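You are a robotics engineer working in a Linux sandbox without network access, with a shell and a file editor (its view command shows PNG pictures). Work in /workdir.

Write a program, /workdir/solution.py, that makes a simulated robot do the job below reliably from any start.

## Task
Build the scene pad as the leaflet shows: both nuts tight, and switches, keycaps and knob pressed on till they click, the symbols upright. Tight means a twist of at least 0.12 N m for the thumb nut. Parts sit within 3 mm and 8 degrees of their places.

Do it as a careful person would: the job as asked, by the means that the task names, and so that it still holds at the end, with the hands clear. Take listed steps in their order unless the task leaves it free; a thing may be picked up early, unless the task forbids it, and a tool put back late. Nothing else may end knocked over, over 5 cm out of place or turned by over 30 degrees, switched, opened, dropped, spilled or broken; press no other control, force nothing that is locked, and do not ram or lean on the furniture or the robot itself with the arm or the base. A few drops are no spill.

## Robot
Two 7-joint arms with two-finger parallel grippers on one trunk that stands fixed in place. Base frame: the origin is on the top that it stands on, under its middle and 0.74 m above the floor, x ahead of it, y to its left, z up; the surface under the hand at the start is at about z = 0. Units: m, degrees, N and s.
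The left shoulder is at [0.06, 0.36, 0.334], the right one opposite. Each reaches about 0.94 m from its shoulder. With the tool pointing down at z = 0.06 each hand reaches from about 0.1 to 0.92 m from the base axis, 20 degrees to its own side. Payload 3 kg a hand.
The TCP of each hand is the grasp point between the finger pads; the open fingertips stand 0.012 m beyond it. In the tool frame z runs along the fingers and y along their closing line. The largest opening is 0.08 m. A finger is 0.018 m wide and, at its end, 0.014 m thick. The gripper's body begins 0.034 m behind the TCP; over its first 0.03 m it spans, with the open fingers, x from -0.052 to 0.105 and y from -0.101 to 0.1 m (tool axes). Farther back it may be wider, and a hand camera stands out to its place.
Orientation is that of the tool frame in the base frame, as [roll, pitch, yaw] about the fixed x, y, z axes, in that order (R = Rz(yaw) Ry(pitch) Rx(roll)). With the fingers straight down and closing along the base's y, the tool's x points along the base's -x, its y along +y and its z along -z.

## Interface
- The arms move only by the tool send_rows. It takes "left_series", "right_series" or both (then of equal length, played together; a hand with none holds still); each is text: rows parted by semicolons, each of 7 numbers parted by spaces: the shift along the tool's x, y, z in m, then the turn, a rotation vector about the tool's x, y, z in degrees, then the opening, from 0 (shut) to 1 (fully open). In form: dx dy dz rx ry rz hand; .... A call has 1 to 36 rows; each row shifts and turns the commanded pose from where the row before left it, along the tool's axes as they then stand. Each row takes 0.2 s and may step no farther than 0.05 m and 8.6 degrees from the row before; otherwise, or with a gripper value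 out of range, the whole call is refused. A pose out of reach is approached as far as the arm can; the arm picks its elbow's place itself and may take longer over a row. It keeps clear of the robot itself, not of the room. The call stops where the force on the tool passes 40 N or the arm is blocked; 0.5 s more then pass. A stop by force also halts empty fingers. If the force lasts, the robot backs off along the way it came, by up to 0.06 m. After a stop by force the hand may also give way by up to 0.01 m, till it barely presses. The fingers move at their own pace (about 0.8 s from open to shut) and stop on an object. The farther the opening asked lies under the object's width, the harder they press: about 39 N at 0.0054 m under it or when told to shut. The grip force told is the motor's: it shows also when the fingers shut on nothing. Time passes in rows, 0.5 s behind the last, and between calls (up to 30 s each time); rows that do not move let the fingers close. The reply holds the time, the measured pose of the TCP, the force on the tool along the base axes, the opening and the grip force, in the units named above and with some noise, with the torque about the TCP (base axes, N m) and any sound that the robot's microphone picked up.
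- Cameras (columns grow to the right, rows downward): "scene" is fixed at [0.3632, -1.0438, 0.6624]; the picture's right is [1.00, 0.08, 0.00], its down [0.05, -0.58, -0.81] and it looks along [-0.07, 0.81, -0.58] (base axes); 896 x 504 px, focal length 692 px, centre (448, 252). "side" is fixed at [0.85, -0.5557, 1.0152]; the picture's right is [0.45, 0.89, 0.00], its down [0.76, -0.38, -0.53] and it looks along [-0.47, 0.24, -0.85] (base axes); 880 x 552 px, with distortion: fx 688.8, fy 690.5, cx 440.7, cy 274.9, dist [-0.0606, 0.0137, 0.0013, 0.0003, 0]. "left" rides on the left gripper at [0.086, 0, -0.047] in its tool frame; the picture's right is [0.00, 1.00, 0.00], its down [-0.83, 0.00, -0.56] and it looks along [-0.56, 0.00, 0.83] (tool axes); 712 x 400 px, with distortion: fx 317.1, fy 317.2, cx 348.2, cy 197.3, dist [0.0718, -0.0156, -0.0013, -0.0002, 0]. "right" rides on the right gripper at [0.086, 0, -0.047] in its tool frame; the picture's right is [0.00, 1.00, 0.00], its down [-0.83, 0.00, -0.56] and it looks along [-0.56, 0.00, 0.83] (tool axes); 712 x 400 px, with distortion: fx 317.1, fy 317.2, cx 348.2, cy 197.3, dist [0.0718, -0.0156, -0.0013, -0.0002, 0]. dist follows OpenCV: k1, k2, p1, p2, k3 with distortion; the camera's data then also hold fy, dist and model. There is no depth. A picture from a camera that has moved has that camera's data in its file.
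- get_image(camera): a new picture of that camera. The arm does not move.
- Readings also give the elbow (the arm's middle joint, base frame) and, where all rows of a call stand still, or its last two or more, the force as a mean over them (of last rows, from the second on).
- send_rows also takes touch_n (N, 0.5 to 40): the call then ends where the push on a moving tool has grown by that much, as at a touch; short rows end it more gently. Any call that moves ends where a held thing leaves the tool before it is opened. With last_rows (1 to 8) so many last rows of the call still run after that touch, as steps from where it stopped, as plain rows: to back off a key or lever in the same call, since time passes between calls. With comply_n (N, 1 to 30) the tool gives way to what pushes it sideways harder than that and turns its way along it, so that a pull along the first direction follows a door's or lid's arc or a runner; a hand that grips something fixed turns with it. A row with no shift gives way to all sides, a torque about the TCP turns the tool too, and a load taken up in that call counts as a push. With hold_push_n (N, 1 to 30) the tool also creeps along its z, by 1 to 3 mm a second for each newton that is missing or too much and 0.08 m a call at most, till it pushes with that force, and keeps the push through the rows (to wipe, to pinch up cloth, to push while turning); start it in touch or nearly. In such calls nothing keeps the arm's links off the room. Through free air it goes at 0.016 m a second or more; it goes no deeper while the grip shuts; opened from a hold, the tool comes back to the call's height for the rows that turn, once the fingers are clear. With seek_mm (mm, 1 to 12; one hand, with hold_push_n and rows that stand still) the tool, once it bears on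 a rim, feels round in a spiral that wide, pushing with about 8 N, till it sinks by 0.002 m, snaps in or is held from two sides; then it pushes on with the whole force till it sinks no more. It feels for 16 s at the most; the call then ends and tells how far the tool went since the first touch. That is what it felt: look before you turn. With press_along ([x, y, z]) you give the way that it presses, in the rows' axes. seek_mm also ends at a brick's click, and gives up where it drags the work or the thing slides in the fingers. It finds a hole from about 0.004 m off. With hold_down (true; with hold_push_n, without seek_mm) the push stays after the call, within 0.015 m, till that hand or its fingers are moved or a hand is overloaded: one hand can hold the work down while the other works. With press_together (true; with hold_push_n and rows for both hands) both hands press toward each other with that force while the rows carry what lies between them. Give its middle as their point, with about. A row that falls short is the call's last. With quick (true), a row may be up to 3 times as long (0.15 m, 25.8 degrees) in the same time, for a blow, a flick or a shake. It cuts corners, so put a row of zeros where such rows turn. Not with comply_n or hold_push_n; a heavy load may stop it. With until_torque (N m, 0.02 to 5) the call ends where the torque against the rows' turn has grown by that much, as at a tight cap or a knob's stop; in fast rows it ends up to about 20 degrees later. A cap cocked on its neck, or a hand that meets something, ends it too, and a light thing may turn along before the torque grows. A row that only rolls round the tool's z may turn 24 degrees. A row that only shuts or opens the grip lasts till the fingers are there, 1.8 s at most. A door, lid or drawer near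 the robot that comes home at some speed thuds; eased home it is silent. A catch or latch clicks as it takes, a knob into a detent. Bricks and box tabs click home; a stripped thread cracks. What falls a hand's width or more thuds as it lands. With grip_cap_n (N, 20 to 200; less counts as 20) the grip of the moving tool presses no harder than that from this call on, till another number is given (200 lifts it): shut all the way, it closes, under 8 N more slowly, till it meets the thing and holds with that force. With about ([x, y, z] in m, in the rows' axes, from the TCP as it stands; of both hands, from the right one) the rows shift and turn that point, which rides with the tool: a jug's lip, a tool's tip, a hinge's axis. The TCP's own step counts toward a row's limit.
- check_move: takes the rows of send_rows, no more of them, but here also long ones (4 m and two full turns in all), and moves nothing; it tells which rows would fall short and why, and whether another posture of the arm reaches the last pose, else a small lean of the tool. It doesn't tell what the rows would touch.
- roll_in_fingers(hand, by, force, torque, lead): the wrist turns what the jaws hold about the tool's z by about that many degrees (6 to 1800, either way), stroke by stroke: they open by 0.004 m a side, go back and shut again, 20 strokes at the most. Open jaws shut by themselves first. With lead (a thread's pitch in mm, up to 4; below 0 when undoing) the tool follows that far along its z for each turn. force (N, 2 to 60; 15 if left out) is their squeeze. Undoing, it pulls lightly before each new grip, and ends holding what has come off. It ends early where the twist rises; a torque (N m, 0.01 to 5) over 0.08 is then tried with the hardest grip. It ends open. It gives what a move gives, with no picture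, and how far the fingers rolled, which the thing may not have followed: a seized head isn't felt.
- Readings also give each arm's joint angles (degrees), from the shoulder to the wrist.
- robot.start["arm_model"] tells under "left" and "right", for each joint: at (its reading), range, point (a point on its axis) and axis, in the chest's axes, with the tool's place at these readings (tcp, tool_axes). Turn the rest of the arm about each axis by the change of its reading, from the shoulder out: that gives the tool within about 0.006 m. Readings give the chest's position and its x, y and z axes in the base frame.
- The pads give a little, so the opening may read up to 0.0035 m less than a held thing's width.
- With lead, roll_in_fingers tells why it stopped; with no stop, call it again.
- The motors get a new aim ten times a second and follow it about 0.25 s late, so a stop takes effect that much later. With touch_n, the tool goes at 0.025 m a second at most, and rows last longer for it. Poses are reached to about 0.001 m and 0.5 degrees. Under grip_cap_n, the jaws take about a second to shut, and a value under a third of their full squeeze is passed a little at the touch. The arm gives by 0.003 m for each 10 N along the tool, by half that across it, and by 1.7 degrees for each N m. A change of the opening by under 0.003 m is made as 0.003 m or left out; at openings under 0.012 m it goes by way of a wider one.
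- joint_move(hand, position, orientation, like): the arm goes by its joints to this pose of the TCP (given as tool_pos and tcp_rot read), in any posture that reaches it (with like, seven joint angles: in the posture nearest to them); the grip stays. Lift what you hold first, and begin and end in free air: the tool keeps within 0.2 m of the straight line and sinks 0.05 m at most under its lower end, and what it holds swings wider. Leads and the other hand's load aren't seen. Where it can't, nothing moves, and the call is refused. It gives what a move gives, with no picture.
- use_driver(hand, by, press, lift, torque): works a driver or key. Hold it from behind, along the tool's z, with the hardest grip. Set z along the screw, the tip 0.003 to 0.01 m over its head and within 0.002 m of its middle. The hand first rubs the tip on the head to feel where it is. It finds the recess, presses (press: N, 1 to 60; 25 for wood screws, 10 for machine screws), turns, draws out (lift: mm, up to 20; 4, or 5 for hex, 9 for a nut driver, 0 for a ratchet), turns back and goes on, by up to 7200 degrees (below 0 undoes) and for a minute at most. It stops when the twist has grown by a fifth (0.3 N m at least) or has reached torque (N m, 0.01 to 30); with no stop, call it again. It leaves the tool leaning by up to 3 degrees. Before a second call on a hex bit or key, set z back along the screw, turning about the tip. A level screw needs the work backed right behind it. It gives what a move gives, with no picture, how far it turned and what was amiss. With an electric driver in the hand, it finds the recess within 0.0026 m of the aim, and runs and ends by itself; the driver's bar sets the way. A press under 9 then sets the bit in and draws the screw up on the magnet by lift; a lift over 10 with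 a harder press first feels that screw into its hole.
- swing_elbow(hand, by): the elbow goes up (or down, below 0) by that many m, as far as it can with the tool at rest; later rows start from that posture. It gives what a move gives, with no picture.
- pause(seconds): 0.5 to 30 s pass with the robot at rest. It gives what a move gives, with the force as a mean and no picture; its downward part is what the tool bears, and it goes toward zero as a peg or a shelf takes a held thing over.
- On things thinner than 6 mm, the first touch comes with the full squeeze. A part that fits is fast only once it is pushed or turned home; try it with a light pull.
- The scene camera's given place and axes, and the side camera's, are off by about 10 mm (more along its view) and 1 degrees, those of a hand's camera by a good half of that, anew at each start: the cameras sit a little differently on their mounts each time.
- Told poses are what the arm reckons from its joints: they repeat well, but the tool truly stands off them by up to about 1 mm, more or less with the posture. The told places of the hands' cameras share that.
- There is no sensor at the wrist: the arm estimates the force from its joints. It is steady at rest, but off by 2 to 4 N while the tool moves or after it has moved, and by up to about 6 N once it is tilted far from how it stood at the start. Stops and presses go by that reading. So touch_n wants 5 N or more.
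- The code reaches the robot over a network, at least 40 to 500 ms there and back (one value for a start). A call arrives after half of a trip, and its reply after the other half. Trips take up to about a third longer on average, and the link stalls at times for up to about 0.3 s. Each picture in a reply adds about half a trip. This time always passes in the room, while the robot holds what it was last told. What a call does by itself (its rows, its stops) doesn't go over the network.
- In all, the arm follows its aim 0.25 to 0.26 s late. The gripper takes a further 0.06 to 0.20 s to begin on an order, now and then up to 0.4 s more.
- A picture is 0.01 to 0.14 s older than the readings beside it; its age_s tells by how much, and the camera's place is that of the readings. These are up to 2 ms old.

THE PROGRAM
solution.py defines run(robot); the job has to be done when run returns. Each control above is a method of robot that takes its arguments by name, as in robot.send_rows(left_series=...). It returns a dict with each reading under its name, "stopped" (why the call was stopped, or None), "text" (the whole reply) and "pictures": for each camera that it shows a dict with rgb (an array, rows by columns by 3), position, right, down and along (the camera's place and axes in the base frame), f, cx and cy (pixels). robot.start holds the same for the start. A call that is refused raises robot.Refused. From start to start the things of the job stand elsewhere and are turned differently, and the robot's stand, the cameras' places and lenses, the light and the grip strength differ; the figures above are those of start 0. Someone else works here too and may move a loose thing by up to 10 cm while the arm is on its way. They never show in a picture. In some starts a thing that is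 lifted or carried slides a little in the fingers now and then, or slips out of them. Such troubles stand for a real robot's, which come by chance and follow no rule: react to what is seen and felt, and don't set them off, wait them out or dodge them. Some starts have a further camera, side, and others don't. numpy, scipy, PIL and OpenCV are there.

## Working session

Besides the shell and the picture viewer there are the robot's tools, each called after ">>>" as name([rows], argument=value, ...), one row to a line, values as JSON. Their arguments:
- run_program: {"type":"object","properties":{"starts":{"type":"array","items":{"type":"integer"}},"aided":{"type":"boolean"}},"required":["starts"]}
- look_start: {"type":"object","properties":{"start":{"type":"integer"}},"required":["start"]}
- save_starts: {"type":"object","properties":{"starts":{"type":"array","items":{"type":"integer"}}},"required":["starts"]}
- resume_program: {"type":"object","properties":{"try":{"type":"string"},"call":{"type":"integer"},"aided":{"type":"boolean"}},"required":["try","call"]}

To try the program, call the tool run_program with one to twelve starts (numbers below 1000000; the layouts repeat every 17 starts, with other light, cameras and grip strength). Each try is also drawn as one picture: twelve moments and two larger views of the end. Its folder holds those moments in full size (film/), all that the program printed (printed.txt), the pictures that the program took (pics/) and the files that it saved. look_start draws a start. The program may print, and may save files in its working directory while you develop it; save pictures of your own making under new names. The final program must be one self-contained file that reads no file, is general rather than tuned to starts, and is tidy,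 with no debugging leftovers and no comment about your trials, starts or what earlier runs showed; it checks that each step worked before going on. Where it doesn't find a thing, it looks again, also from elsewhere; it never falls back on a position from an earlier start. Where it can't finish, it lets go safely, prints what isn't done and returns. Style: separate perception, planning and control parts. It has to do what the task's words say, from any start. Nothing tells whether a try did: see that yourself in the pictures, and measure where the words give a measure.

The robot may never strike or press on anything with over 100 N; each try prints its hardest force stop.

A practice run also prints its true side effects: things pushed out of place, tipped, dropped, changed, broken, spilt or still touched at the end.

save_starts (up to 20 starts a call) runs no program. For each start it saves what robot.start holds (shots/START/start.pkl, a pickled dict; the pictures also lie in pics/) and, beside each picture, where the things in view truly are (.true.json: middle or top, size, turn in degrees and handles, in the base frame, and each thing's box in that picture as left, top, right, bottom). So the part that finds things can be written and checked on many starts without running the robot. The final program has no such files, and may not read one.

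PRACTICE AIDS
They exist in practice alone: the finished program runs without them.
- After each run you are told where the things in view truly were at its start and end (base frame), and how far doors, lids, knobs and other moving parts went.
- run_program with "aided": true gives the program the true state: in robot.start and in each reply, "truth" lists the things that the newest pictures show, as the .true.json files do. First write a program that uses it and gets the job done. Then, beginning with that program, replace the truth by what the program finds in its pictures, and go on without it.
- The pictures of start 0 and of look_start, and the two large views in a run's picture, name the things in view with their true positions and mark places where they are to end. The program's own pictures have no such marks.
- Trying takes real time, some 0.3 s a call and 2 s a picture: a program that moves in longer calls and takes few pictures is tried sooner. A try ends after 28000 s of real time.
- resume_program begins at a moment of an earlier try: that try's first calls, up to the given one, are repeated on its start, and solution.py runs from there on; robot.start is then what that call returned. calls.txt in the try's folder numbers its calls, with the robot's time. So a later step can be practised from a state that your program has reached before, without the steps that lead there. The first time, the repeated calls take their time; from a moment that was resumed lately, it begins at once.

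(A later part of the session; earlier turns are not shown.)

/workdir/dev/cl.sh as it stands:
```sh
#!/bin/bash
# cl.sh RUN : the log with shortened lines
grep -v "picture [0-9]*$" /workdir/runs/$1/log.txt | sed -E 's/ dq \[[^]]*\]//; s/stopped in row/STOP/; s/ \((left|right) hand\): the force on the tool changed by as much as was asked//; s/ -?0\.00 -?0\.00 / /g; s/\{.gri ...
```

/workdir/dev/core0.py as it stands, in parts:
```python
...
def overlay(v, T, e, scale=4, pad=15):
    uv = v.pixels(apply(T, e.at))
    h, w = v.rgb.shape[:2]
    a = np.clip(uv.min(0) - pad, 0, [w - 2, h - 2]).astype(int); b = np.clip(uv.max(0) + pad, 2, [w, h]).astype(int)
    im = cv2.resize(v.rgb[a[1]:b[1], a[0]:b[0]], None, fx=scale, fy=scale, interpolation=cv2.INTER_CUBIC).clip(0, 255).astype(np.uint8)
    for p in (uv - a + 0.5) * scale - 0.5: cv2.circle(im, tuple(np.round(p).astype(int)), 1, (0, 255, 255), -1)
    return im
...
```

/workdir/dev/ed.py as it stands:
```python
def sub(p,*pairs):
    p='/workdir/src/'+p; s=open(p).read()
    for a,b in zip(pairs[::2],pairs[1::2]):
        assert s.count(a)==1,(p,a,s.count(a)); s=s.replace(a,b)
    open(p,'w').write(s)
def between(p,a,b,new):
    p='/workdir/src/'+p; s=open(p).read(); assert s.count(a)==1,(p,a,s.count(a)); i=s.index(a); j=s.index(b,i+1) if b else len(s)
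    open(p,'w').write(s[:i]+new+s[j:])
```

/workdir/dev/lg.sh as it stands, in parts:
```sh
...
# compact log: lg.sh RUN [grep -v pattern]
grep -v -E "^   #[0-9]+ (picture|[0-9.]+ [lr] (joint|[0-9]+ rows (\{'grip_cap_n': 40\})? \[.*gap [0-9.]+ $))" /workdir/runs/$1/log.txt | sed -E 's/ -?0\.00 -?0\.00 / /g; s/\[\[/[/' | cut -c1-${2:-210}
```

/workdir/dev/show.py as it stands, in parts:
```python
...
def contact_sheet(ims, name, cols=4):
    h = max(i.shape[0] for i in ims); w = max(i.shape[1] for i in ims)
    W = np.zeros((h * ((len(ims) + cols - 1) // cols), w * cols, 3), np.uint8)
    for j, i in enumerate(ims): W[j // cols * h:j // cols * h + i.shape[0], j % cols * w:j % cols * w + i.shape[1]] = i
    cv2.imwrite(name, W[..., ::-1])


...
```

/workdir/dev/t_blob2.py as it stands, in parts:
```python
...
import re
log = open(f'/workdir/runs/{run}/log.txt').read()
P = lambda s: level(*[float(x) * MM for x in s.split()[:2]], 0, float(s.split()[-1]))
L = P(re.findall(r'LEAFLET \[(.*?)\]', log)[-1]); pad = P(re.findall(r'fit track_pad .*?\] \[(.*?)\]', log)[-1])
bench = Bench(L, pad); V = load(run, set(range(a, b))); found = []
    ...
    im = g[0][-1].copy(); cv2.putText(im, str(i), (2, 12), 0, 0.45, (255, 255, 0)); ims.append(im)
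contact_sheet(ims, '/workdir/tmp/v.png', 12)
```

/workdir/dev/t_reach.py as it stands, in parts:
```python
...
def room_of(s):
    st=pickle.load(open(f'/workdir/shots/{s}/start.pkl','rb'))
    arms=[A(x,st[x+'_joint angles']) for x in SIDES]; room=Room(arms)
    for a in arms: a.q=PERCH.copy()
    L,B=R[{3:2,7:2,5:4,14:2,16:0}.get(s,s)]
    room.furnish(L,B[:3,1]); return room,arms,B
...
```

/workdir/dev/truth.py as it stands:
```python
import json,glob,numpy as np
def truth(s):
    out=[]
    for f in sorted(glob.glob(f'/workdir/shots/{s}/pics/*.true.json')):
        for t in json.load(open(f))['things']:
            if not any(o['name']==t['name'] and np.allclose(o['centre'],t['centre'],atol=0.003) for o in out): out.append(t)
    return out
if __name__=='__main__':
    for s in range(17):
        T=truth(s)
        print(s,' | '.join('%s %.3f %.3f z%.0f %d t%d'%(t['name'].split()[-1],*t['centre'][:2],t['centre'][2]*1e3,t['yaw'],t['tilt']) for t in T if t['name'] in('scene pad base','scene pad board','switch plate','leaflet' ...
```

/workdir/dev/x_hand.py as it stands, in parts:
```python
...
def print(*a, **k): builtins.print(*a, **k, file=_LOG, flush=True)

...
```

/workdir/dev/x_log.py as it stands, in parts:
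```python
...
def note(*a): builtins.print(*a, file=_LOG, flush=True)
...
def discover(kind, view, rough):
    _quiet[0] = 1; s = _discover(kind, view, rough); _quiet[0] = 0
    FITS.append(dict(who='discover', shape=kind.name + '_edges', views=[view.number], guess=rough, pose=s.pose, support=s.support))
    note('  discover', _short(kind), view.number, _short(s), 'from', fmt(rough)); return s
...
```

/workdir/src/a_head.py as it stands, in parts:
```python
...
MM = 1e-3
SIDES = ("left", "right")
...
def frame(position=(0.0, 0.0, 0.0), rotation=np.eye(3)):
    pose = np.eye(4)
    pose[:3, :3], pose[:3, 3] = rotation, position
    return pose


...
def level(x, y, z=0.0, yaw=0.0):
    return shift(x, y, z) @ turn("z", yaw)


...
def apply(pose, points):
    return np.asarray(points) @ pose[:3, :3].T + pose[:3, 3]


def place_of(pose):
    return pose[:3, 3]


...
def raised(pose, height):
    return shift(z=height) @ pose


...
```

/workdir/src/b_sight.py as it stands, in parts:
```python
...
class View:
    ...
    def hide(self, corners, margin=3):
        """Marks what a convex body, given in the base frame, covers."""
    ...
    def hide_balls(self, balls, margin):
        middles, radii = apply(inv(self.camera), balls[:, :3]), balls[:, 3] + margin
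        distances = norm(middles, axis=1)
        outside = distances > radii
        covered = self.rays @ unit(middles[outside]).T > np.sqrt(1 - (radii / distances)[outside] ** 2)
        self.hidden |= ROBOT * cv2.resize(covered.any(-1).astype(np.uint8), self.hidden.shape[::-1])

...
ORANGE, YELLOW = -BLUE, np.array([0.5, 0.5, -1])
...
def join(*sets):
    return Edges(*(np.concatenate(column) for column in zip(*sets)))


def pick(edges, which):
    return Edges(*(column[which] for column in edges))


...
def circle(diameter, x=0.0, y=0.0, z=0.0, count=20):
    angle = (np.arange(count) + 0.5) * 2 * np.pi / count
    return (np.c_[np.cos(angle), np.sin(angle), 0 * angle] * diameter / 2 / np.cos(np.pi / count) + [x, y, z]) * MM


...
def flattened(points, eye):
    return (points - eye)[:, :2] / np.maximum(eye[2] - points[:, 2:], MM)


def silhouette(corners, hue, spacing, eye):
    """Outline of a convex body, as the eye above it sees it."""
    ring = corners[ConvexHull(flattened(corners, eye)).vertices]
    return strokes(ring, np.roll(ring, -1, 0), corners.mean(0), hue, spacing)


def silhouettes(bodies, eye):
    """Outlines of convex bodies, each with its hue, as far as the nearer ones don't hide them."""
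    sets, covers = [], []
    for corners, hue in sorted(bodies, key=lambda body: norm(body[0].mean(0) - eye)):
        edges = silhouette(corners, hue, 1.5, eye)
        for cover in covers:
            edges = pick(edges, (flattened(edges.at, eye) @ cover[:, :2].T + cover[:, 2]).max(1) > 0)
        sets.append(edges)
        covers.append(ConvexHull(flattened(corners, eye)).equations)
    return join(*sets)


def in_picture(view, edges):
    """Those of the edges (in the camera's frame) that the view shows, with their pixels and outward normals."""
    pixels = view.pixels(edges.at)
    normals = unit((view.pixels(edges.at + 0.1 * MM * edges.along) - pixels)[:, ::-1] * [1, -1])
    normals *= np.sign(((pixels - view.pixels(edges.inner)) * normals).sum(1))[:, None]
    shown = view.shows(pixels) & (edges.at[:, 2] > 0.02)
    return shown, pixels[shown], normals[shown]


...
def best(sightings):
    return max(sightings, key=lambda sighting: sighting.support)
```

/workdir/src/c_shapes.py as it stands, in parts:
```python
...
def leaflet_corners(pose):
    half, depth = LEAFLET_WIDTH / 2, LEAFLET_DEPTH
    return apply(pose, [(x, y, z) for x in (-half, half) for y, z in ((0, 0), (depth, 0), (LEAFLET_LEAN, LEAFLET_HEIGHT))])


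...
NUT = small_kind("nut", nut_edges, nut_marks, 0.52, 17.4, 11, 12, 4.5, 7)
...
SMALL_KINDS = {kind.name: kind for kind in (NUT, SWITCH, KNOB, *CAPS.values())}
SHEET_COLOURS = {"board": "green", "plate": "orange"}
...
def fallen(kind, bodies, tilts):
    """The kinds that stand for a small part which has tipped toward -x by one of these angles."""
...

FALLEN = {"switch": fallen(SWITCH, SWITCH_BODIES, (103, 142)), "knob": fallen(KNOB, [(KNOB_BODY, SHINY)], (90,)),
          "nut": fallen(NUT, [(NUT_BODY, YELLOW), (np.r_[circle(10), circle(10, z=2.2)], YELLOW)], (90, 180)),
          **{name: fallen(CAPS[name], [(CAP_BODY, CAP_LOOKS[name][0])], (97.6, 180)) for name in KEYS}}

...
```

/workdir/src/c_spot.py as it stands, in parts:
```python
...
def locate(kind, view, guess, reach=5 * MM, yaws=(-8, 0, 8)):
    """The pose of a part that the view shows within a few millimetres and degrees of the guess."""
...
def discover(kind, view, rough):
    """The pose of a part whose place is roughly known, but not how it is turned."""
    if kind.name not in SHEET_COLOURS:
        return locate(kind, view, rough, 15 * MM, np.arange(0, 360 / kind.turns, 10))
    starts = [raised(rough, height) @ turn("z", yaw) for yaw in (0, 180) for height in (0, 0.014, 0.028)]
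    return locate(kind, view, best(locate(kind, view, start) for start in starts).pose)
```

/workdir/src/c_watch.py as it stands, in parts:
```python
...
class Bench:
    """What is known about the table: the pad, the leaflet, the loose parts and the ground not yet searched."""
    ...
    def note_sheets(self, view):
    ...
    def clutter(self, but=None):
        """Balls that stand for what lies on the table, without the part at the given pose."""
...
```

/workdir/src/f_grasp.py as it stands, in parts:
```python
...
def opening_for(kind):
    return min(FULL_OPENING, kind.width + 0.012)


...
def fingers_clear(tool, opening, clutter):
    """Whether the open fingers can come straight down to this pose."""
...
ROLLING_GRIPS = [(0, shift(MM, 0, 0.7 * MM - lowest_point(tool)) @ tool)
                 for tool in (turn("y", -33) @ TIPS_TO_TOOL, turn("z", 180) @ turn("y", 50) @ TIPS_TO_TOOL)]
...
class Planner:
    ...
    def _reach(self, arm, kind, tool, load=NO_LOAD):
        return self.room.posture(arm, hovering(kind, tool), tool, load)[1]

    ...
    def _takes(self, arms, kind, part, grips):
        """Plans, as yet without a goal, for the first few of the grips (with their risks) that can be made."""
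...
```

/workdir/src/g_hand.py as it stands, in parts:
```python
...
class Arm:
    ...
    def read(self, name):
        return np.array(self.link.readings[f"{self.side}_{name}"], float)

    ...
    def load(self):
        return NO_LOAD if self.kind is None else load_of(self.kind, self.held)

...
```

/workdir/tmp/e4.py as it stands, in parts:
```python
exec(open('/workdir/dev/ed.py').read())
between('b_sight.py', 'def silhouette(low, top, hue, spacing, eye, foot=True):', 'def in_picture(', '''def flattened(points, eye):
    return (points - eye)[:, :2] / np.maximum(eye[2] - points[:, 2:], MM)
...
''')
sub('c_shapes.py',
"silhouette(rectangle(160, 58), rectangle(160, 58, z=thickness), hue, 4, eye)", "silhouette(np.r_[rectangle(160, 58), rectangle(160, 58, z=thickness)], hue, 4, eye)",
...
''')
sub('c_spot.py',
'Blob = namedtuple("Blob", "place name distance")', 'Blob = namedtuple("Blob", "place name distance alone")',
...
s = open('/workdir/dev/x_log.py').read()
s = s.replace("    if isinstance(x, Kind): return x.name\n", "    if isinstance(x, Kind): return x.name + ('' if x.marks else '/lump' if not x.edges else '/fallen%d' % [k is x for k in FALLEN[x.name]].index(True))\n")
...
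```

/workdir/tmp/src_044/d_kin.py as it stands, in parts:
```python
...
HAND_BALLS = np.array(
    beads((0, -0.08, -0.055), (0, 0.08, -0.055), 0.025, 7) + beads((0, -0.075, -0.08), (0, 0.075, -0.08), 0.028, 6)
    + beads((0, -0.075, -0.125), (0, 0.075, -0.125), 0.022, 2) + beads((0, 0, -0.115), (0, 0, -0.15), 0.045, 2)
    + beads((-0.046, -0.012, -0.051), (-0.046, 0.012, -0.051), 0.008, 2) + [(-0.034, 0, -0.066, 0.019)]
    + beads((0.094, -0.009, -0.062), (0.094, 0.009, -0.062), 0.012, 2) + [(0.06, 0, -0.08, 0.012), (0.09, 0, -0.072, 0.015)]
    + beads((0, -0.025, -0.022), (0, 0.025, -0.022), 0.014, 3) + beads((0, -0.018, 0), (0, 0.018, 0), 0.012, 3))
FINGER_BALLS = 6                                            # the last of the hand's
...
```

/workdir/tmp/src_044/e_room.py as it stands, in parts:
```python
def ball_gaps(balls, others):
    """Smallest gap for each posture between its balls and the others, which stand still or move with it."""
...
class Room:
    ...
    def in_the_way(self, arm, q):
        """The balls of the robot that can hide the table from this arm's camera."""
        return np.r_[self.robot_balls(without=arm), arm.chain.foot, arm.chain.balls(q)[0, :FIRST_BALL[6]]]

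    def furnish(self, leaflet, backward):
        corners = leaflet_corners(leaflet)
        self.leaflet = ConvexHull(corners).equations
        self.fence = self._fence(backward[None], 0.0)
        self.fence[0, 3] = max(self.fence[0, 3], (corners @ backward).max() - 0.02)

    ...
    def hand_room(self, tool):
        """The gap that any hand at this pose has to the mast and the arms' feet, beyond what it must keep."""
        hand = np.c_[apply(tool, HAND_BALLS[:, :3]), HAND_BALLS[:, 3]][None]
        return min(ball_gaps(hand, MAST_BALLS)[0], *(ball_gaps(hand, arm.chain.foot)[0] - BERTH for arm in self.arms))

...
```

```bash
cd /workdir; for s in 0 1 2 8; do echo "== $s"; grep -v "^   #\|^  fit\|< outlook" runs/046_start$s/log.txt | grep -n "" | grep "rolls\|out_of_corner\|> set_down\|> find" | cut -c1-140 | tail -22 | grep -B3 -A4 "rolls ()" | head -24; done
```

```text
== 0
115:< rolls (Plan(171 r [-5.75 0.00 16.00 | 180.00 33.00 180.00])) 0.1s
121:> set_down ([490.78 -246.95 7.03 | -0.00 83.00 -45.02]) 
127:> find (knob) 
133:< rolls () 0.0s
135:< out_of_corner (Plan(18 r [-0.00 -0.00 13.10 | -180.00 0.00 -165.00]), Plan(21 r [-0.00 0.00 13.10 | 180.00 0.00 180.00]), Plan(52 r [-
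140:> find (nut) 
146:< rolls () 0.0s
148:< out_of_corner (Plan(7 r [-0.00 0.00 13.10 | 180.00 0.00 180.00]), Plan(10 r [-0.00 -0.00 13.10 | -180.00 0.00 -165.00]), Plan(14 r [-0
153:> set_down ([335.22 -130.87 0.00 | 0.00 0.00 44.98]) 
156:< rolls () 0.0s
158:< out_of_corner (Plan(10 r [-0.00 0.00 13.10 | 180.00 0.00 180.00]), Plan(14 r [-0.00 0.00 13.10 | 180.00 0.00 120.00]), Plan(17 r [-0.0
163:> set_down ([335.22 -130.87 0.00 | 0.00 0.00 44.98]) 
166:< rolls () 0.0s
168:< out_of_corner (Plan(11 r [-0.00 0.00 13.10 | 180.00 0.00 180.00]), Plan(12 r [-0.00 -0.00 13.10 | -180.00 0.00 -165.00]), Plan(17 r [-
173:> set_down ([335.22 -130.87 0.00 | 0.00 0.00 44.98]) 
== 1
63:< rolls (Plan(44 r [-8.50 0.00 15.56 | 180.00 -50.00 -0.00]), Plan(72 l [-8.50 0.00 15.56 | 180.00 -50.00 -0.00])) 0.3s
69:> set_down ([354.28 128.46 7.03 | -0.00 83.00 45.17]) 
75:> find (knob) 
107:< rolls () 0.0s
109:< out_of_corner (Plan(42 r [1.54 0.89 15.91 | 180.00 -43.00 -150.00]), Plan(76 r [0.89 1.54 15.91 | -180.00 -43.00 -120.00])) 1.9s
115:> set_down ([193.26 45.92 0.00 | 0.00 0.00 45.17]) 
118:< rolls () 0.0s
120:< out_of_corner (Plan(10 r [-0.00 0.00 13.10 | 180.00 0.00 180.00]), Plan(11 r [-0.00 -0.00 13.10 | -180.00 0.00 -150.00]), Plan(21 r [-
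125:> set_down ([460.16 175.40 0.00 | 0.00 0.00 -44.83]) 
128:< rolls () 0.0s
130:< out_of_corner (Plan(10 r [0.00 -0.00 13.10 | 180.00 0.00 -75.00]), Plan(17 r [-0.00 0.00 13.10 | 180.00 0.00 150.00]), Plan(18 r [-0.0
135:> set_down ([303.47 77.36 0.00 | 0.00 0.00 -134.83]) 
138:> find (pause) 
144:< rolls () 0.0s
146:< out_of_corner (Plan(69 r [0.86 4.42 15.01 | 180.00 -15.00 79.00]), Plan(83 r [0.42 2.17 15.94 | 180.00 -30.00 79.00]), Plan(103 r [0.0
152:> set_down ([268.52 -57.10 0.00 | 0.00 0.00 -44.83]) 
== 2
48:> set_down ([359.77 -61.88 7.03 | 0.00 83.00 -90.38]) 
54:> find (nut) 
60:< rolls () 0.1s
62:< out_of_corner (Plan(7 l [0.00 -0.00 13.10 | 180.00 0.00 -60.00]), Plan(8 l [0.00 -0.00 13.10 | 180.00 0.00 -30.00]), Plan(13 l [0.00 0.
67:> set_down ([358.64 -229.82 0.00 | 0.00 0.00 89.62]) 
70:< rolls (Plan(124 r [-5.75 0.00 16.00 | 180.00 33.00 180.00])) 0.2s
76:> set_down ([358.85 -197.76 7.03 | 0.00 83.00 89.62]) 
83:> find (record) 
89:< rolls () 0.0s
91:< out_of_corner (Plan(120 l [-0.30 1.53 16.00 | 180.00 33.00 -79.00]), Plan(127 l [-1.56 0.00 16.00 | 180.00 33.00 -0.00]), Plan(132 l [0
97:< rolls () 0.0s
99:< out_of_corner (Plan(127 l [0.18 -0.92 16.00 | 180.00 33.00 -79.00]), Plan(136 l [-1.56 0.00 16.00 | 180.00 33.00 -0.00]), Plan(141 l [0
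105:> set_down ([275.98 -29.26 0.00 | 0.00 0.00 179.62]) 
108:< rolls () 0.0s
110:< out_of_corner (Plan(11 l [-0.00 -0.00 13.10 | -180.00 0.00 -90.00]), Plan(13 l [0.00 4.00 13.10 | -180.00 0.00 -90.00]), Plan(14 l [0.
115:> set_down ([359.31 -129.82 0.00 | 0.00 0.00 89.62]) 
118:> find (switch) 
124:< rolls () 0.0s
126:< out_of_corner (Plan(11 l [0.00 4.00 13.10 | -180.00 0.00 -90.00]), Plan(15 l [-0.00 -0.00 13.10 | -180.00 0.00 -90.00]), Plan(24 l [0.
131:> set_down ([372.50 -249.91 0.00 | 0.00 0.00 89.62]) 
134:< rolls (Plan(95 r [-8.50 0.00 15.56 | 180.00 -50.00 -0.00]), Plan(151 r [-8.50 0.00 15.56 | 180.00 -50.00 -0.00]), Plan(154 r [-8.50 0.
140:> set_down ([324.04 -29.58 7.03 | -0.00 83.00 -0.38]) 
== 8
20:< rolls () 0.1s
22:< out_of_corner (Plan(9 r [-0.00 -0.00 13.10 | -180.00 0.00 -90.00]), Plan(10 r [-0.00 0.00 13.10 | 180.00 0.00 180.00]), Plan(12 r [0.00
27:> set_down ([369.59 125.36 0.00 | 0.00 0.00 -134.99]) 
30:> find (record) 
36:< rolls () 0.1s
38:< out_of_corner (Plan(10 r [-0.00 -0.00 13.10 | -180.00 0.00 -90.00]), Plan(13 r [0.00 4.00 13.10 | -180.00 0.00 -90.00]), Plan(17 r [-0.
43:> find (knob) 
49:< rolls () 0.0s
51:< out_of_corner (Plan(6 r [-0.00 -0.00 13.10 | -180.00 0.00 -150.00]), Plan(8 r [0.00 0.00 13.10 | 180.00 0.00 30.00]), Plan(13 r [-0.00 
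56:> set_down ([317.27 92.82 0.00 | 0.00 0.00 45.01]) 
59:< rolls (Plan(72 r [-8.50 0.00 15.56 | 180.00 -50.00 -0.00]), Plan(107 l [-8.50 0.00 15.56 | 180.00 -50.00 -0.00])) 0.2s
65:> set_down ([431.76 187.55 7.03 | -0.00 83.00 -134.99]) 
71:> find (nut) 
77:< rolls () 0.0s
79:< out_of_corner (Plan(7 r [-0.00 0.00 13.10 | 180.00 0.00 150.00]), Plan(10 r [-0.00 -0.00 13.10 | -180.00 0.00 -120.00]), Plan(12 r [-0.
84:> set_down ([346.98 63.13 0.00 | 0.00 0.00 45.01]) 
87:< rolls () 0.0s
89:< out_of_corner (Plan(5 r [-0.00 0.00 13.10 | 180.00 0.00 120.00]), Plan(8 r [-0.00 -0.00 13.10 | -180.00 0.00 -150.00]), Plan(9 r [0.00 
94:> set_down ([346.98 63.13 0.00 | 0.00 0.00 45.01]) 
97:< rolls () 0.0s
99:< out_of_corner (Plan(2 r [-0.00 0.00 13.10 | 180.00 0.00 120.00]), Plan(5 r [0.00 0.00 13.10 | 180.00 0.00 90.00]), Plan(11 r [-0.00 -0.
104:> set_down ([346.98 63.13 0.00 | 0.00 0.00 45.01]) 
```

```bash
cd /workdir; for s in 4 10 11 5; do echo "== $s"; bash dev/cl.sh 046_start$s 230 | grep -v "^  fit\|< outlook" | grep -B6 "SETBACK.*\(no way\|was stopped\)" | cut -c1-230 | head -16; done
```

```text
== 4
< rolls () 0.0s
< aside (Plan(137 r [-0.08 0.05 16.00 | 180.00 33.00 -30.00]) Plan(167 r [4.17 1.12 15.94 | -180.00 -30.00 -165.00]) Plan(168 r [1.12 -4.17 15.94 | 180.00 -30.00 105.00]) ..4) 0.3s
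< out_of_corner (Plan(137 r [-0.08 0.05 16.00 | 180.00 33.00 -30.00]) Plan(167 r [4.17 1.12 15.94 | -180.00 -30.00 -165.00]) Plan(168 r [1.12 -4.17 15.94 | 180.00 -30.00 105.00]) ..4) 0.7s
> try_to_take (nut/dev [193.84 -425.82 -0.28 | 0.00] Plan(137 r [-0.08 0.05 16.00 | 180.00 33.00 -30.00])) 
> take (nut/dev [193.84 -425.82 -0.28 | 0.00] Plan(137 r [-0.08 0.05 16.00 | 180.00 33.00 -30.00])) 
 #372 644.1 r 2 rows [226.3 -452.8 84.7] [-180.0 -29.3 135.2] q [77 70 -85 167 71 91 -40] F [2.1 0.3 -0.7] Mz -0.07 gap 30.2 
! SETBACK in take the right arm found no way
== 10
 REFUSED joint_move the robot refused an order (it found no way there; nothing moved) [-52. 28. 72. 167. -41. -8. -33.]
 #205 368.0 r joint [352.1 -29.3 138.1] [-175.4 30.1 -81.2] q [-41 28 69 158 -42 -2 -32] F [0.6 0.8 0.0] Mz 0.13 gap 14.5 
 REFUSED joint_move the robot refused an order (it found no way there; nothing moved) [-52. 28. 72. 167. -41. -8. -33.]
 REFUSED joint_move the robot refused an order (it found no way there; nothing moved) [-52. 28. 72. 167. -41. -8. -33.]
 #206 369.8 r joint [359.9 -60.7 137.0] [178.4 31.4 -97.2] q [-48 27 72 161 -38 -5 -26] F [0.1 1.3 0.7] Mz 0.03 gap 14.5 
 REFUSED joint_move the robot refused an order (it found no way there; nothing moved) [-52. 28. 72. 167. -41. -8. -33.]
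! SETBACK in set_down the right arm found no way
== 11
 REFUSED joint_move the robot refused an order (it found no way there; nothing moved) [-55. 33. 76. 163. -68. 29. -35.]
 REFUSED joint_move the robot refused an order (it found no way there; nothing moved) [-57. 37. 77. 163. -65. 33. -32.]
 REFUSED joint_move the robot refused an order (it found no way there; nothing moved) [-54. 31. 77. 163. -75. 29. -39.]
 REFUSED joint_move the robot refused an order (it found no way there; nothing moved) [-44. 33. 77. 163. -61. 24. -21.]
 #45 85.7 r joint [330.5 -135.0 93.3] [-177.3 1.1 -48.1] q [-59 37 81 159 -74 36 -43] F [1.1 1.3 -1.4] Mz -0.12 gap 80.1 
 REFUSED joint_move the robot refused an order (it found no way there; nothing moved) [-75. 44. 86. 167. -81. 44. -49.]
! SETBACK in feel_deck the right arm found no way
--
 REFUSED joint_move the robot refused an order (it found no way there; nothing moved) [-151. 62. 56. 168. -58. 13. 111.]
 #342 585.9 r joint [375.8 -607.7 100.3] [155.3 -42.1 55.1] q [-140 56 62 160 -42 3 91] F [-0.1 1.5 -1.2] Mz -0.47 gap 29.7 
 REFUSED joint_move the robot refused an order (it found no way there; nothing moved) [-151. 62. 56. 168. -58. 13. 111.]
 REFUSED joint_move the robot refused an order (it found no way there; nothing moved) [-151. 62. 56. 168. -58. 13. 111.]
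 #343 587.5 r joint [326.3 -593.7 75.4] [167.4 -49.2 38.0] q [-149 60 56 164 -44 6 94] F [2.5 1.1 -1.8] Mz -0.34 gap 29.7 
 REFUSED joint_move the robot refused an order (it found no way there; nothing moved) [-151. 62. 56. 168. -58. 13. 111.]
! SETBACK in take the right arm found no way
== 5
 #293 502.4 l 5 rows {'touch_n': 5} [437.3 152.6 15.4] [179.9 32.9 168.0] q [24 25 3 140 -151 20 -195] F [-0.5 0.3 -0.8] Mz 0.03 gap 31.8 STOP 3
< touch True 0.0s
 #294 503.5 l 2 rows [437.4 152.6 16.5] [179.9 33.0 168.0] q [24 25 3 141 -151 20 -195] F [-0.8 0.4 -2.0] Mz -0.01 gap 31.8 
 #295 505.0 l 1 rows grip [437.3 152.5 16.4] [179.9 33.0 168.0] q [24 25 3 141 -151 20 -195] F [-0.7 0.3 -1.9] Mz 0.00 gap 18.9 
 #296 506.6 l 5 rows [432.6 154.0 28.4] [179.9 33.0 168.0] q [24 22 3 142 -150 19 -196] F [-0.9 0.3 -0.6] Mz 0.04 gap 18.9 
 #297 509.1 l 9 rows [376.8 166.7 116.2] [-179.9 33.1 168.1] q [28 0 -1 156 -137 12 -210] F [-0.2 1.6 -2.5] Mz -0.08 gap 18.9 left hand out of reach approached as far as the arm can: row 8 (row 8: joint 7 at its end (1 is at the s
! SETBACK in take the left hand was stopped on its way
```

```bash
cd /workdir; cat dev/t_roll.py; grep -v "^   #\|^  fit" runs/046_start0/log.txt | sed -n '/> find (nut)/,$p' | cut -c1-60,200-400 | head -30; grep LEAFLET runs/046_start0/log.txt | tail -1;  grep camera runs/046_start0/log.txt | tail -1
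```

```text
exec(open('/workdir/dev/t_reach.py').read().split("if __name__=='__main__':\n  for")[0])
for s in range(17):
    room,arms,B=room_of(s); L=R[{3:2,7:2,5:4,14:2,16:0}.get(s,s)][0]
    bench=Bench(L,B); pl=Planner(room,bench); bench.sheets={}; bench.unseen=bench.unseen[:0]
    T=[t for t in truth(s) if t['size'][0]<0.03]
    bench.blobs=[Blob(np.array([*t['centre'][:2],0]),'switch',0.2,True) for t in T]
    k=FALLEN['switch'][0]; out=[]; t0=time.time()
    for t in T[:15:2]:
        P=level(*t['centre'][:2],0,t['yaw']); r=pl.rolls(arms,k,P)
        if r: out.append('r%d'%r[0].cost); continue
        m=pl.out_of_corner(arms,k,P)
        if not m: out.append('NONE'); continue
        old=bench.blobs; bench.taken(k,P); bench.laid_down(k,m[0].goal); r=pl.rolls(arms,k,m[0].goal); bench.blobs=old
        out.append('m%d+'%m[0].cost+('r%d'%r[0].cost if r else 'NONE'))
    print(s,' '.join(out),'%.0fs'%(time.time()-t0),flush=True)
> find (nut) 
> examine (nut, [428.78 -253.07 0.00 | 0.00 0.00 0.00]) 
< outlook (right, [ 22.103   5.337  -5.319 159.401   1.873  
  discover nut 65 [429.16 -255.50 -0.50 | 0.00 0.00 0.00] 0.
< examine (nut, [429.16 -255.50 -0.50 | 0.00 0.00 0.00]) 0.3
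< find (nut, [429.16 -255.50 -0.50 | 0.00 0.00 0.00]) 0.3s
< aside () 0.0s
< rolls () 0.0s
< aside (Plan(7 r [-0.00 0.00 13.10 | 180.00 0.00 180.00]), 
< out_of_corner (Plan(7 r [-0.00 0.00 13.10 | 180.00 0.00 18
> try_to_take (nut/dev, [429.16 -255.50 -0.50 | 0.00 0.00 0.
> take (nut/dev, [429.16 -255.50 -0.50 | 0.00 0.00 0.00], Pl
< touch True 0.0s
< try_to_take True 0.3s
> set_down ([335.22 -130.87 0.00 | 0.00 0.00 44.98]) 
< touch True 0.0s
< outlook (right, [ 37.409   2.432   2.206 163.987  -0.398  
< aside () 0.0s
< rolls () 0.0s
< aside (Plan(10 r [-0.00 0.00 13.10 | 180.00 0.00 180.00]),
< out_of_corner (Plan(10 r [-0.00 0.00 13.10 | 180.00 0.00 1
> try_to_take (nut/dev, [335.68 -130.74 -0.38 | -0.00 0.00 4
> take (nut/dev, [335.68 -130.74 -0.38 | -0.00 0.00 45.31], 
< touch True 0.0s
< try_to_take True 0.3s
> set_down ([335.22 -130.87 0.00 | 0.00 0.00 44.98]) 
< touch True 0.0s
< outlook (right, [ 37.409   2.432   2.206 163.987  -0.398  
< aside () 0.0s
< rolls () 0.0s
  LEAFLET [483.00 -25.50 0.00 | 0.00 0.00 -38.00] from [480.50 -28.00 0.00 | 0.00 0.00 -38.00]
  camera ([-2.17 1.42 -1.58 | -0.23 -0.13 -0.82], [299.84 -194.50 -0.02 | -0.21 0.09 -45.02])
```

```bash
cd /workdir; for s in 0 1 2 8; do grep "^< aside\|^< rolls" runs/046_start$s/log.txt | sed -E 's/Plan\(([0-9]+) (.) [^)]*\)/\1\2/g' | tail -12 | tr '\n' ';'; echo; done; cat dev/t_reach.py | head -30
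```

```text
< aside () 0.0s;< rolls () 0.0s;< aside (18r, 21r, 52r) 0.6s;< aside () 0.0s;< rolls () 0.0s;< aside (7r, 10r, 14r ..8) 0.4s;< aside () 0.0s;< rolls () 0.0s;< aside (10r, 14r, 17r ..8) 0.3s;< aside () 0.0s;< rolls () 0.0s;< aside (11r, 12r, 17r ..8) 0.4s;
< aside () 0.0s;< rolls () 0.0s;< aside (42r, 76r) 1.5s;< aside () 0.0s;< rolls () 0.0s;< aside (10r, 11r, 21r ..4) 0.5s;< aside () 0.0s;< rolls () 0.0s;< aside (10r, 17r, 18r ..4) 0.3s;< aside () 0.0s;< rolls () 0.0s;< aside (69r, 83r, 103r) 0.8s;
< aside (120l, 127l, 132l ..4) 0.9s;< aside () 0.0s;< rolls () 0.0s;< aside (127l, 136l, 141l ..4) 0.9s;< aside () 0.0s;< rolls () 0.0s;< aside (11l, 13l, 14l ..4) 0.3s;< aside () 0.0s;< rolls () 0.0s;< aside (11l, 15l, 24l ..4) 0.4s;< aside (95r, 151r, 154r) 0.2s;< rolls (95r, 151r, 154r) 0.2s;
< aside (6r, 8r, 13r ..8) 0.4s;< aside (72r, 107l) 0.1s;< rolls (72r, 107l) 0.2s;< aside () 0.0s;< rolls () 0.0s;< aside (7r, 10r, 12r ..4) 0.3s;< aside () 0.0s;< rolls () 0.0s;< aside (5r, 8r, 9r ..4) 0.3s;< aside () 0.0s;< rolls () 0.0s;< aside (2r, 5r, 11r ..4) 0.2s;
exec(open('/workdir/dev/lib.py').read())
exec(open('/workdir/dev/truth.py').read().split('if __name__')[0])
R=pickle.load(open('/workdir/dev/rooms.pkl','rb'))
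class A:
    def __init__(s,side,q): s.side=side; s.chain=Chain(side,RANGES); s.q=np.array(q,float)
def room_of(s):
    st=pickle.load(open(f'/workdir/shots/{s}/start.pkl','rb'))
    arms=[A(x,st[x+'_joint angles']) for x in SIDES]; room=Room(arms)
    for a in arms: a.q=PERCH.copy()
    L,B=R[{3:2,7:2,5:4,14:2,16:0}.get(s,s)]
    room.furnish(L,B[:3,1]); return room,arms,B
if __name__=='__main__':
  for s in range(17):
    room,arms,B=room_of(s); out=[]
    for t in truth(s):
        if t['size'][0]>0.03: continue
        P=level(*t['centre'][:2],0,t['yaw'])
        if min(norm(P[:2,3]-c) for c in ((0.06,.36),(0.06,-.36)))>0.26 and norm(P[:2,3])>0.2: continue
        def n(tilt,yaws,side=0):
            c=0
            for y in yaws:
                G=P@level(0,0,0.004,y)@DOWN@turn('y',tilt)@turn('x',side)@shift(z=-FINGERTIP)
                c+=any(np.isfinite(room.posture(a,[raised(G,0.06),G])[1]) for a in arms)
            return c
        k=n(0,range(0,360,90))
        if k<2: out.append('%s(%d,%d) up %d/4'%(t['name'].split()[0],*P[:2,3]*1e3,k)+(' any %d/12'%n(0,range(15,360,30))+' tilts %s'%[n(tl,range(15,360,30)) for tl in (-40,-25,-12,12,25,40)] if k==0 else ''))
    print(s,'; '.join(out),flush=True)
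```

```bash
cd /workdir; cat > dev/t_replay.py <<'E'
exec(open('/workdir/dev/t_reach.py').read().split("if __name__=='__main__':\n  for")[0])
import re
def P6(s):
    v = [float(x) for x in s.replace('|', ' ').split()]
    return frame(np.array(v[:3]) / 1e3, Rotation.from_euler('xyz', v[3:], degrees=True).as_matrix())
def replay(run, upto, first=10):
    log = open(f'/workdir/runs/{run}/log.txt').read()
    L = P6(re.findall(r'LEAFLET \[(.*?)\]', log)[-1]); B = P6(re.findall(r'camera \(\[.*?\], \[(.*?)\]', log)[-1])
    room, arms, _ = room_of(int(run.split('start')[1]) % 17); room.furnish(L, B[:3, 1])
    bench = Bench(L, B); V = load(run, set(range(upto + 1)))
    fixes = {v.side: v.fix for v in V if v}
    for n, v in enumerate(V):
        if not v: continue
        v.fix = fixes[v.side]; v.number = n
        arm = arms[SIDES.index(v.side)]; arm.q = v.arms[SIDES.index(v.side)].q
        v.hide_balls(room.in_the_way(arm, arm.q), 2 * MM); v.hide(leaflet_corners(L), 5)
        if n < 2: bench.note_sheets(v)
        elif v.info['gap'] > 0.025: bench.note(v)
    return room, arms, bench, Planner(room, bench), V
if __name__ == '__main__':
    run, upto, pose = sys.argv[1], int(sys.argv[2]), P6(sys.argv[3])
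    room, arms, bench, pl, V = replay(run, upto)
    for b in bench.blobs:
        if norm(b.place - place_of(pose)) < 0.16: print(np.round(b.place * 1e3), b.name, b.alone, '%.2f' % b.distance, 'off %.0f' % (1e3 * norm(b.place - place_of(pose))))
    k = NUT._replace(marks=None)
    for dz in (0, -0.4):
        print([(p.cost, p.arm.side) for p in pl._takes(arms, k, raised(pose, dz * MM), ROLLING_GRIPS)])
    for _, g in ROLLING_GRIPS:
        tool = pose @ g; c = bench.clutter(but=pose)
        hand = np.c_[apply(tool, HAND_BALLS[:-FINGER_BALLS, :3]), HAND_BALLS[:-FINGER_BALLS, 3]][None]
        print(room.hand_room(tool), fingers_clear(tool, opening_for(k), c), ball_gaps(hand, c), [pl._reach(a, k, tool) for a in arms])
E
grep "picture" runs/046_start0/log.txt | tail -14 | tr '\n' ' '; python dev/t_replay.py 046_start0 71 "335.22 -130.87 0 0 0 44.98"
```

```text
   #297 picture 67    #306 picture 68    #308 picture 69    #315 picture 70    #318 picture 71    #321 picture 72    #330 picture 73    #332 picture 74    #339 picture 75    #342 picture 76    #345 picture 77    #354 picture 78    #356 picture 79    #363 picture 80 [ 214. -120.    0.] knob False 0.21 off 122
[ 429. -256.    0.] nut True 0.11 off 156
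[ 427. -208.    0.] record True 0.20 off 120
[ 381. -172.    0.] knob True 0.17 off 62
[ 335. -130.    0.] nut True 0.15 off 1
[(np.float64(65.11912602891512), 'left'), (np.float64(156.14554052061678), 'right')]
[]
0.1226801683862111 True [0.002] [np.float64(65.11912602891512), np.float64(144.14554052061678)]
0.09080273306825476 True [-0.01] [inf, inf]
```

```bash
cd /workdir; cat > dev/t_lie3.py <<'E'
exec(open('/workdir/dev/lib.py').read())
cases = [c for c in pickle.load(open('/workdir/tmp/cases046.pkl', 'rb')) if c['lead']]
def views(c):
    V = load(c['run'], {c['n'], c['n'] + 1}); return [V[n] for n in (c['n'], c['n'] + 1) if n < len(V)]
if __name__ == '__main__':
    nuts = [(c, views(c)) for c in cases if c['name'] == 'nut' and c['what'] == 'toppled']
    for d, h, D in ((10, 2.2, 17.35), (13, 2.2, 17.35), (14, 2.2, 17.35), (14, 2.0, 18), (14, 2.5, 17.7), (13.3, 2, 17.7)):
        bodies = [(np.r_[circle(D, z=h), circle(D, z=11)], YELLOW), (np.r_[circle(d), circle(d, z=h)], YELLOW)]
        K = fallen(NUT, bodies, (90, 180))
        S = np.array([[discover(K[c['n'] == 88 and c['run'][-1] == '4'], v, level(*c['lead'])).support for v in vs] for c, vs in nuts])
        print(d, h, D, S.mean(0), S.T, flush=True)
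E
python dev/t_lie3.py
```

```text
10 2.2 17.35 [0.691 0.611] [[0.769 0.516 0.419 0.769 0.729 0.783 0.831 0.654 0.59  0.846]
 [0.812 0.525 0.527 0.641 0.508 0.75  0.75  0.652 0.562 0.381]]
13 2.2 17.35 [0.716 0.606] [[0.807 0.516 0.486 0.772 0.794 0.8   0.864 0.733 0.541 0.846]
 [0.833 0.525 0.527 0.641 0.46  0.8   0.781 0.547 0.562 0.381]]
14 2.2 17.35 [0.686 0.585] [[0.746 0.516 0.486 0.712 0.746 0.733 0.797 0.717 0.557 0.846]
 [0.667 0.525 0.527 0.641 0.46  0.733 0.75  0.54  0.562 0.444]]
14 2.0 18 [0.527 0.421] [[0.579 0.419 0.351 0.579 0.593 0.583 0.695 0.492 0.459 0.519]
 [0.46  0.424 0.473 0.422 0.349 0.46  0.531 0.381 0.375 0.333]]
14 2.5 17.7 [0.596 0.54 ] [[0.593 0.5   0.421 0.559 0.646 0.597 0.656 0.667 0.492 0.827]
 [0.694 0.492 0.474 0.698 0.431 0.645 0.621 0.446 0.485 0.413]]
13.3 2 17.7 [0.636 0.455] [[0.714 0.5   0.432 0.714 0.627 0.733 0.831 0.638 0.443 0.731]
 [0.54  0.441 0.446 0.547 0.429 0.524 0.547 0.365 0.359 0.349]]
```

```bash
cd /workdir; cat > dev/t_lie4.py <<'E'
exec(open('/workdir/dev/t_lie3.py').read().split("if __name__")[0])
name = sys.argv[1]; ims = []
for c in cases:
    if c['name'] != name or c['what'] == 'back': continue
    for v in views(c):
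        S = [(discover(k, v, level(*c['lead'])), k) for k in [SMALL_KINDS[name]] + FALLEN[name]]
        j = int(np.argmax([s.support for s, _ in S])); s, k = S[j]
        im = overlay(v, s.pose, k.edges, 3, 10); im = cv2.resize(im, (200, 200))
        cv2.putText(im, ' '.join('%.2f' % x.support for x, _ in S), (2, 12), 0, 0.45, (255, 255, 0)); cv2.putText(im, '%s/%d' % (c['run'][9:], c['n']), (2, 195), 0, 0.45, (255, 255, 0)); ims.append(im)
contact_sheet(ims, '/workdir/tmp/v.png', 6)
E
cat > tmp/e5.py <<'E'
exec(open('/workdir/dev/ed.py').read())
sub('c_shapes.py', 'np.r_[circle(10), circle(10, z=2.2)]', 'np.r_[circle(13), circle(13, z=2.2)]', '(103, 142)', '(104, 144, 180)', '(97.6, 180)', '(99, 180)')
E
cat dev/ed.py; python tmp/e5.py; python dev/t_lie4.py nut
```

```text
def sub(p,*pairs):
    p='/workdir/src/'+p; s=open(p).read()
    for a,b in zip(pairs[::2],pairs[1::2]):
        assert s.count(a)==1,(p,a,s.count(a)); s=s.replace(a,b)
    open(p,'w').write(s)
def between(p,a,b,new):
    p='/workdir/src/'+p; s=open(p).read(); assert s.count(a)==1,(p,a,s.count(a)); i=s.index(a); j=s.index(b,i+1) if b else len(s)
    open(p,'w').write(s[:i]+new+s[j:])
```

View /workdir/tmp/v.png

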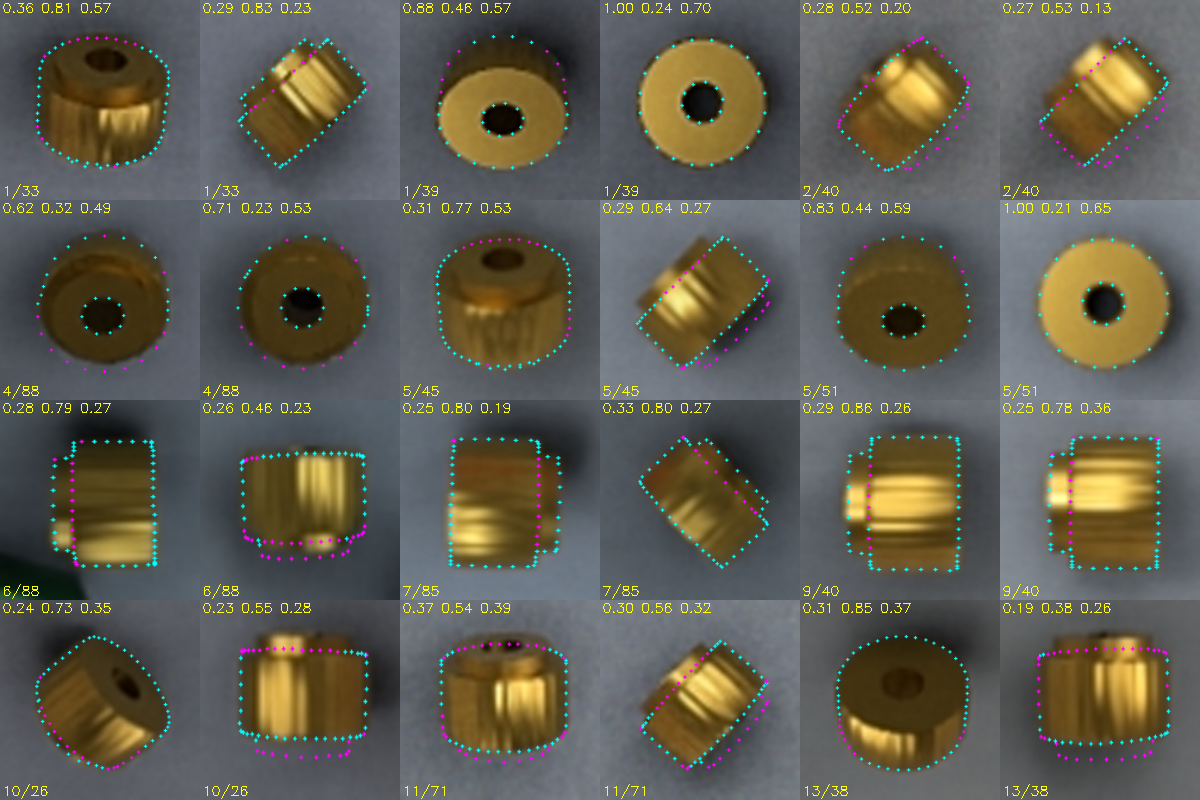

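```bash
cd /workdir; cat > tmp/e6.py <<'E'
exec(open('/workdir/dev/ed.py').read())
between('b_sight.py', 'def silhouettes(', 'def in_picture', '''def silhouettes(bodies, eye):
    """Outlines of convex bodies, each with its hue, except where they lie on a nearer one or on one of the same hue."""
    bodies, sets = sorted(bodies, key=lambda body: norm(body[0].mean(0) - eye)), []
    covers = [ConvexHull(flattened(corners, eye)).equations for corners, _ in bodies]
    for k, (corners, hue) in enumerate(bodies):
        edges = silhouette(corners, hue, 1.5, eye)
        for j, cover in enumerate(covers):
            if j < k or j > k and bodies[j][1] is hue:
                edges = pick(edges, (flattened(edges.at, eye) @ cover[:, :2].T + cover[:, 2]).max(1) > 0)
        sets.append(edges)
    return join(*sets)


''')
sub('c_spot.py', '''    if kind.name not in SHEET_COLOURS:
        return locate(kind, view, rough, 15 * MM, np.arange(0, 360 / kind.turns, 10))
''', '''    if kind.name not in SHEET_COLOURS:
        halves = np.array_split(np.arange(0, 360 / kind.turns, 10), 1 if kind.marks else 2)
        return best(locate(kind, view, rough, 15 * MM, yaws) for yaws in halves)
''')
E
python tmp/e6.py; python dev/t_lie4.py nut; cp tmp/v.png tmp/v2.png; python dev/t_lie4.py switch
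```

```text
(no output)
```

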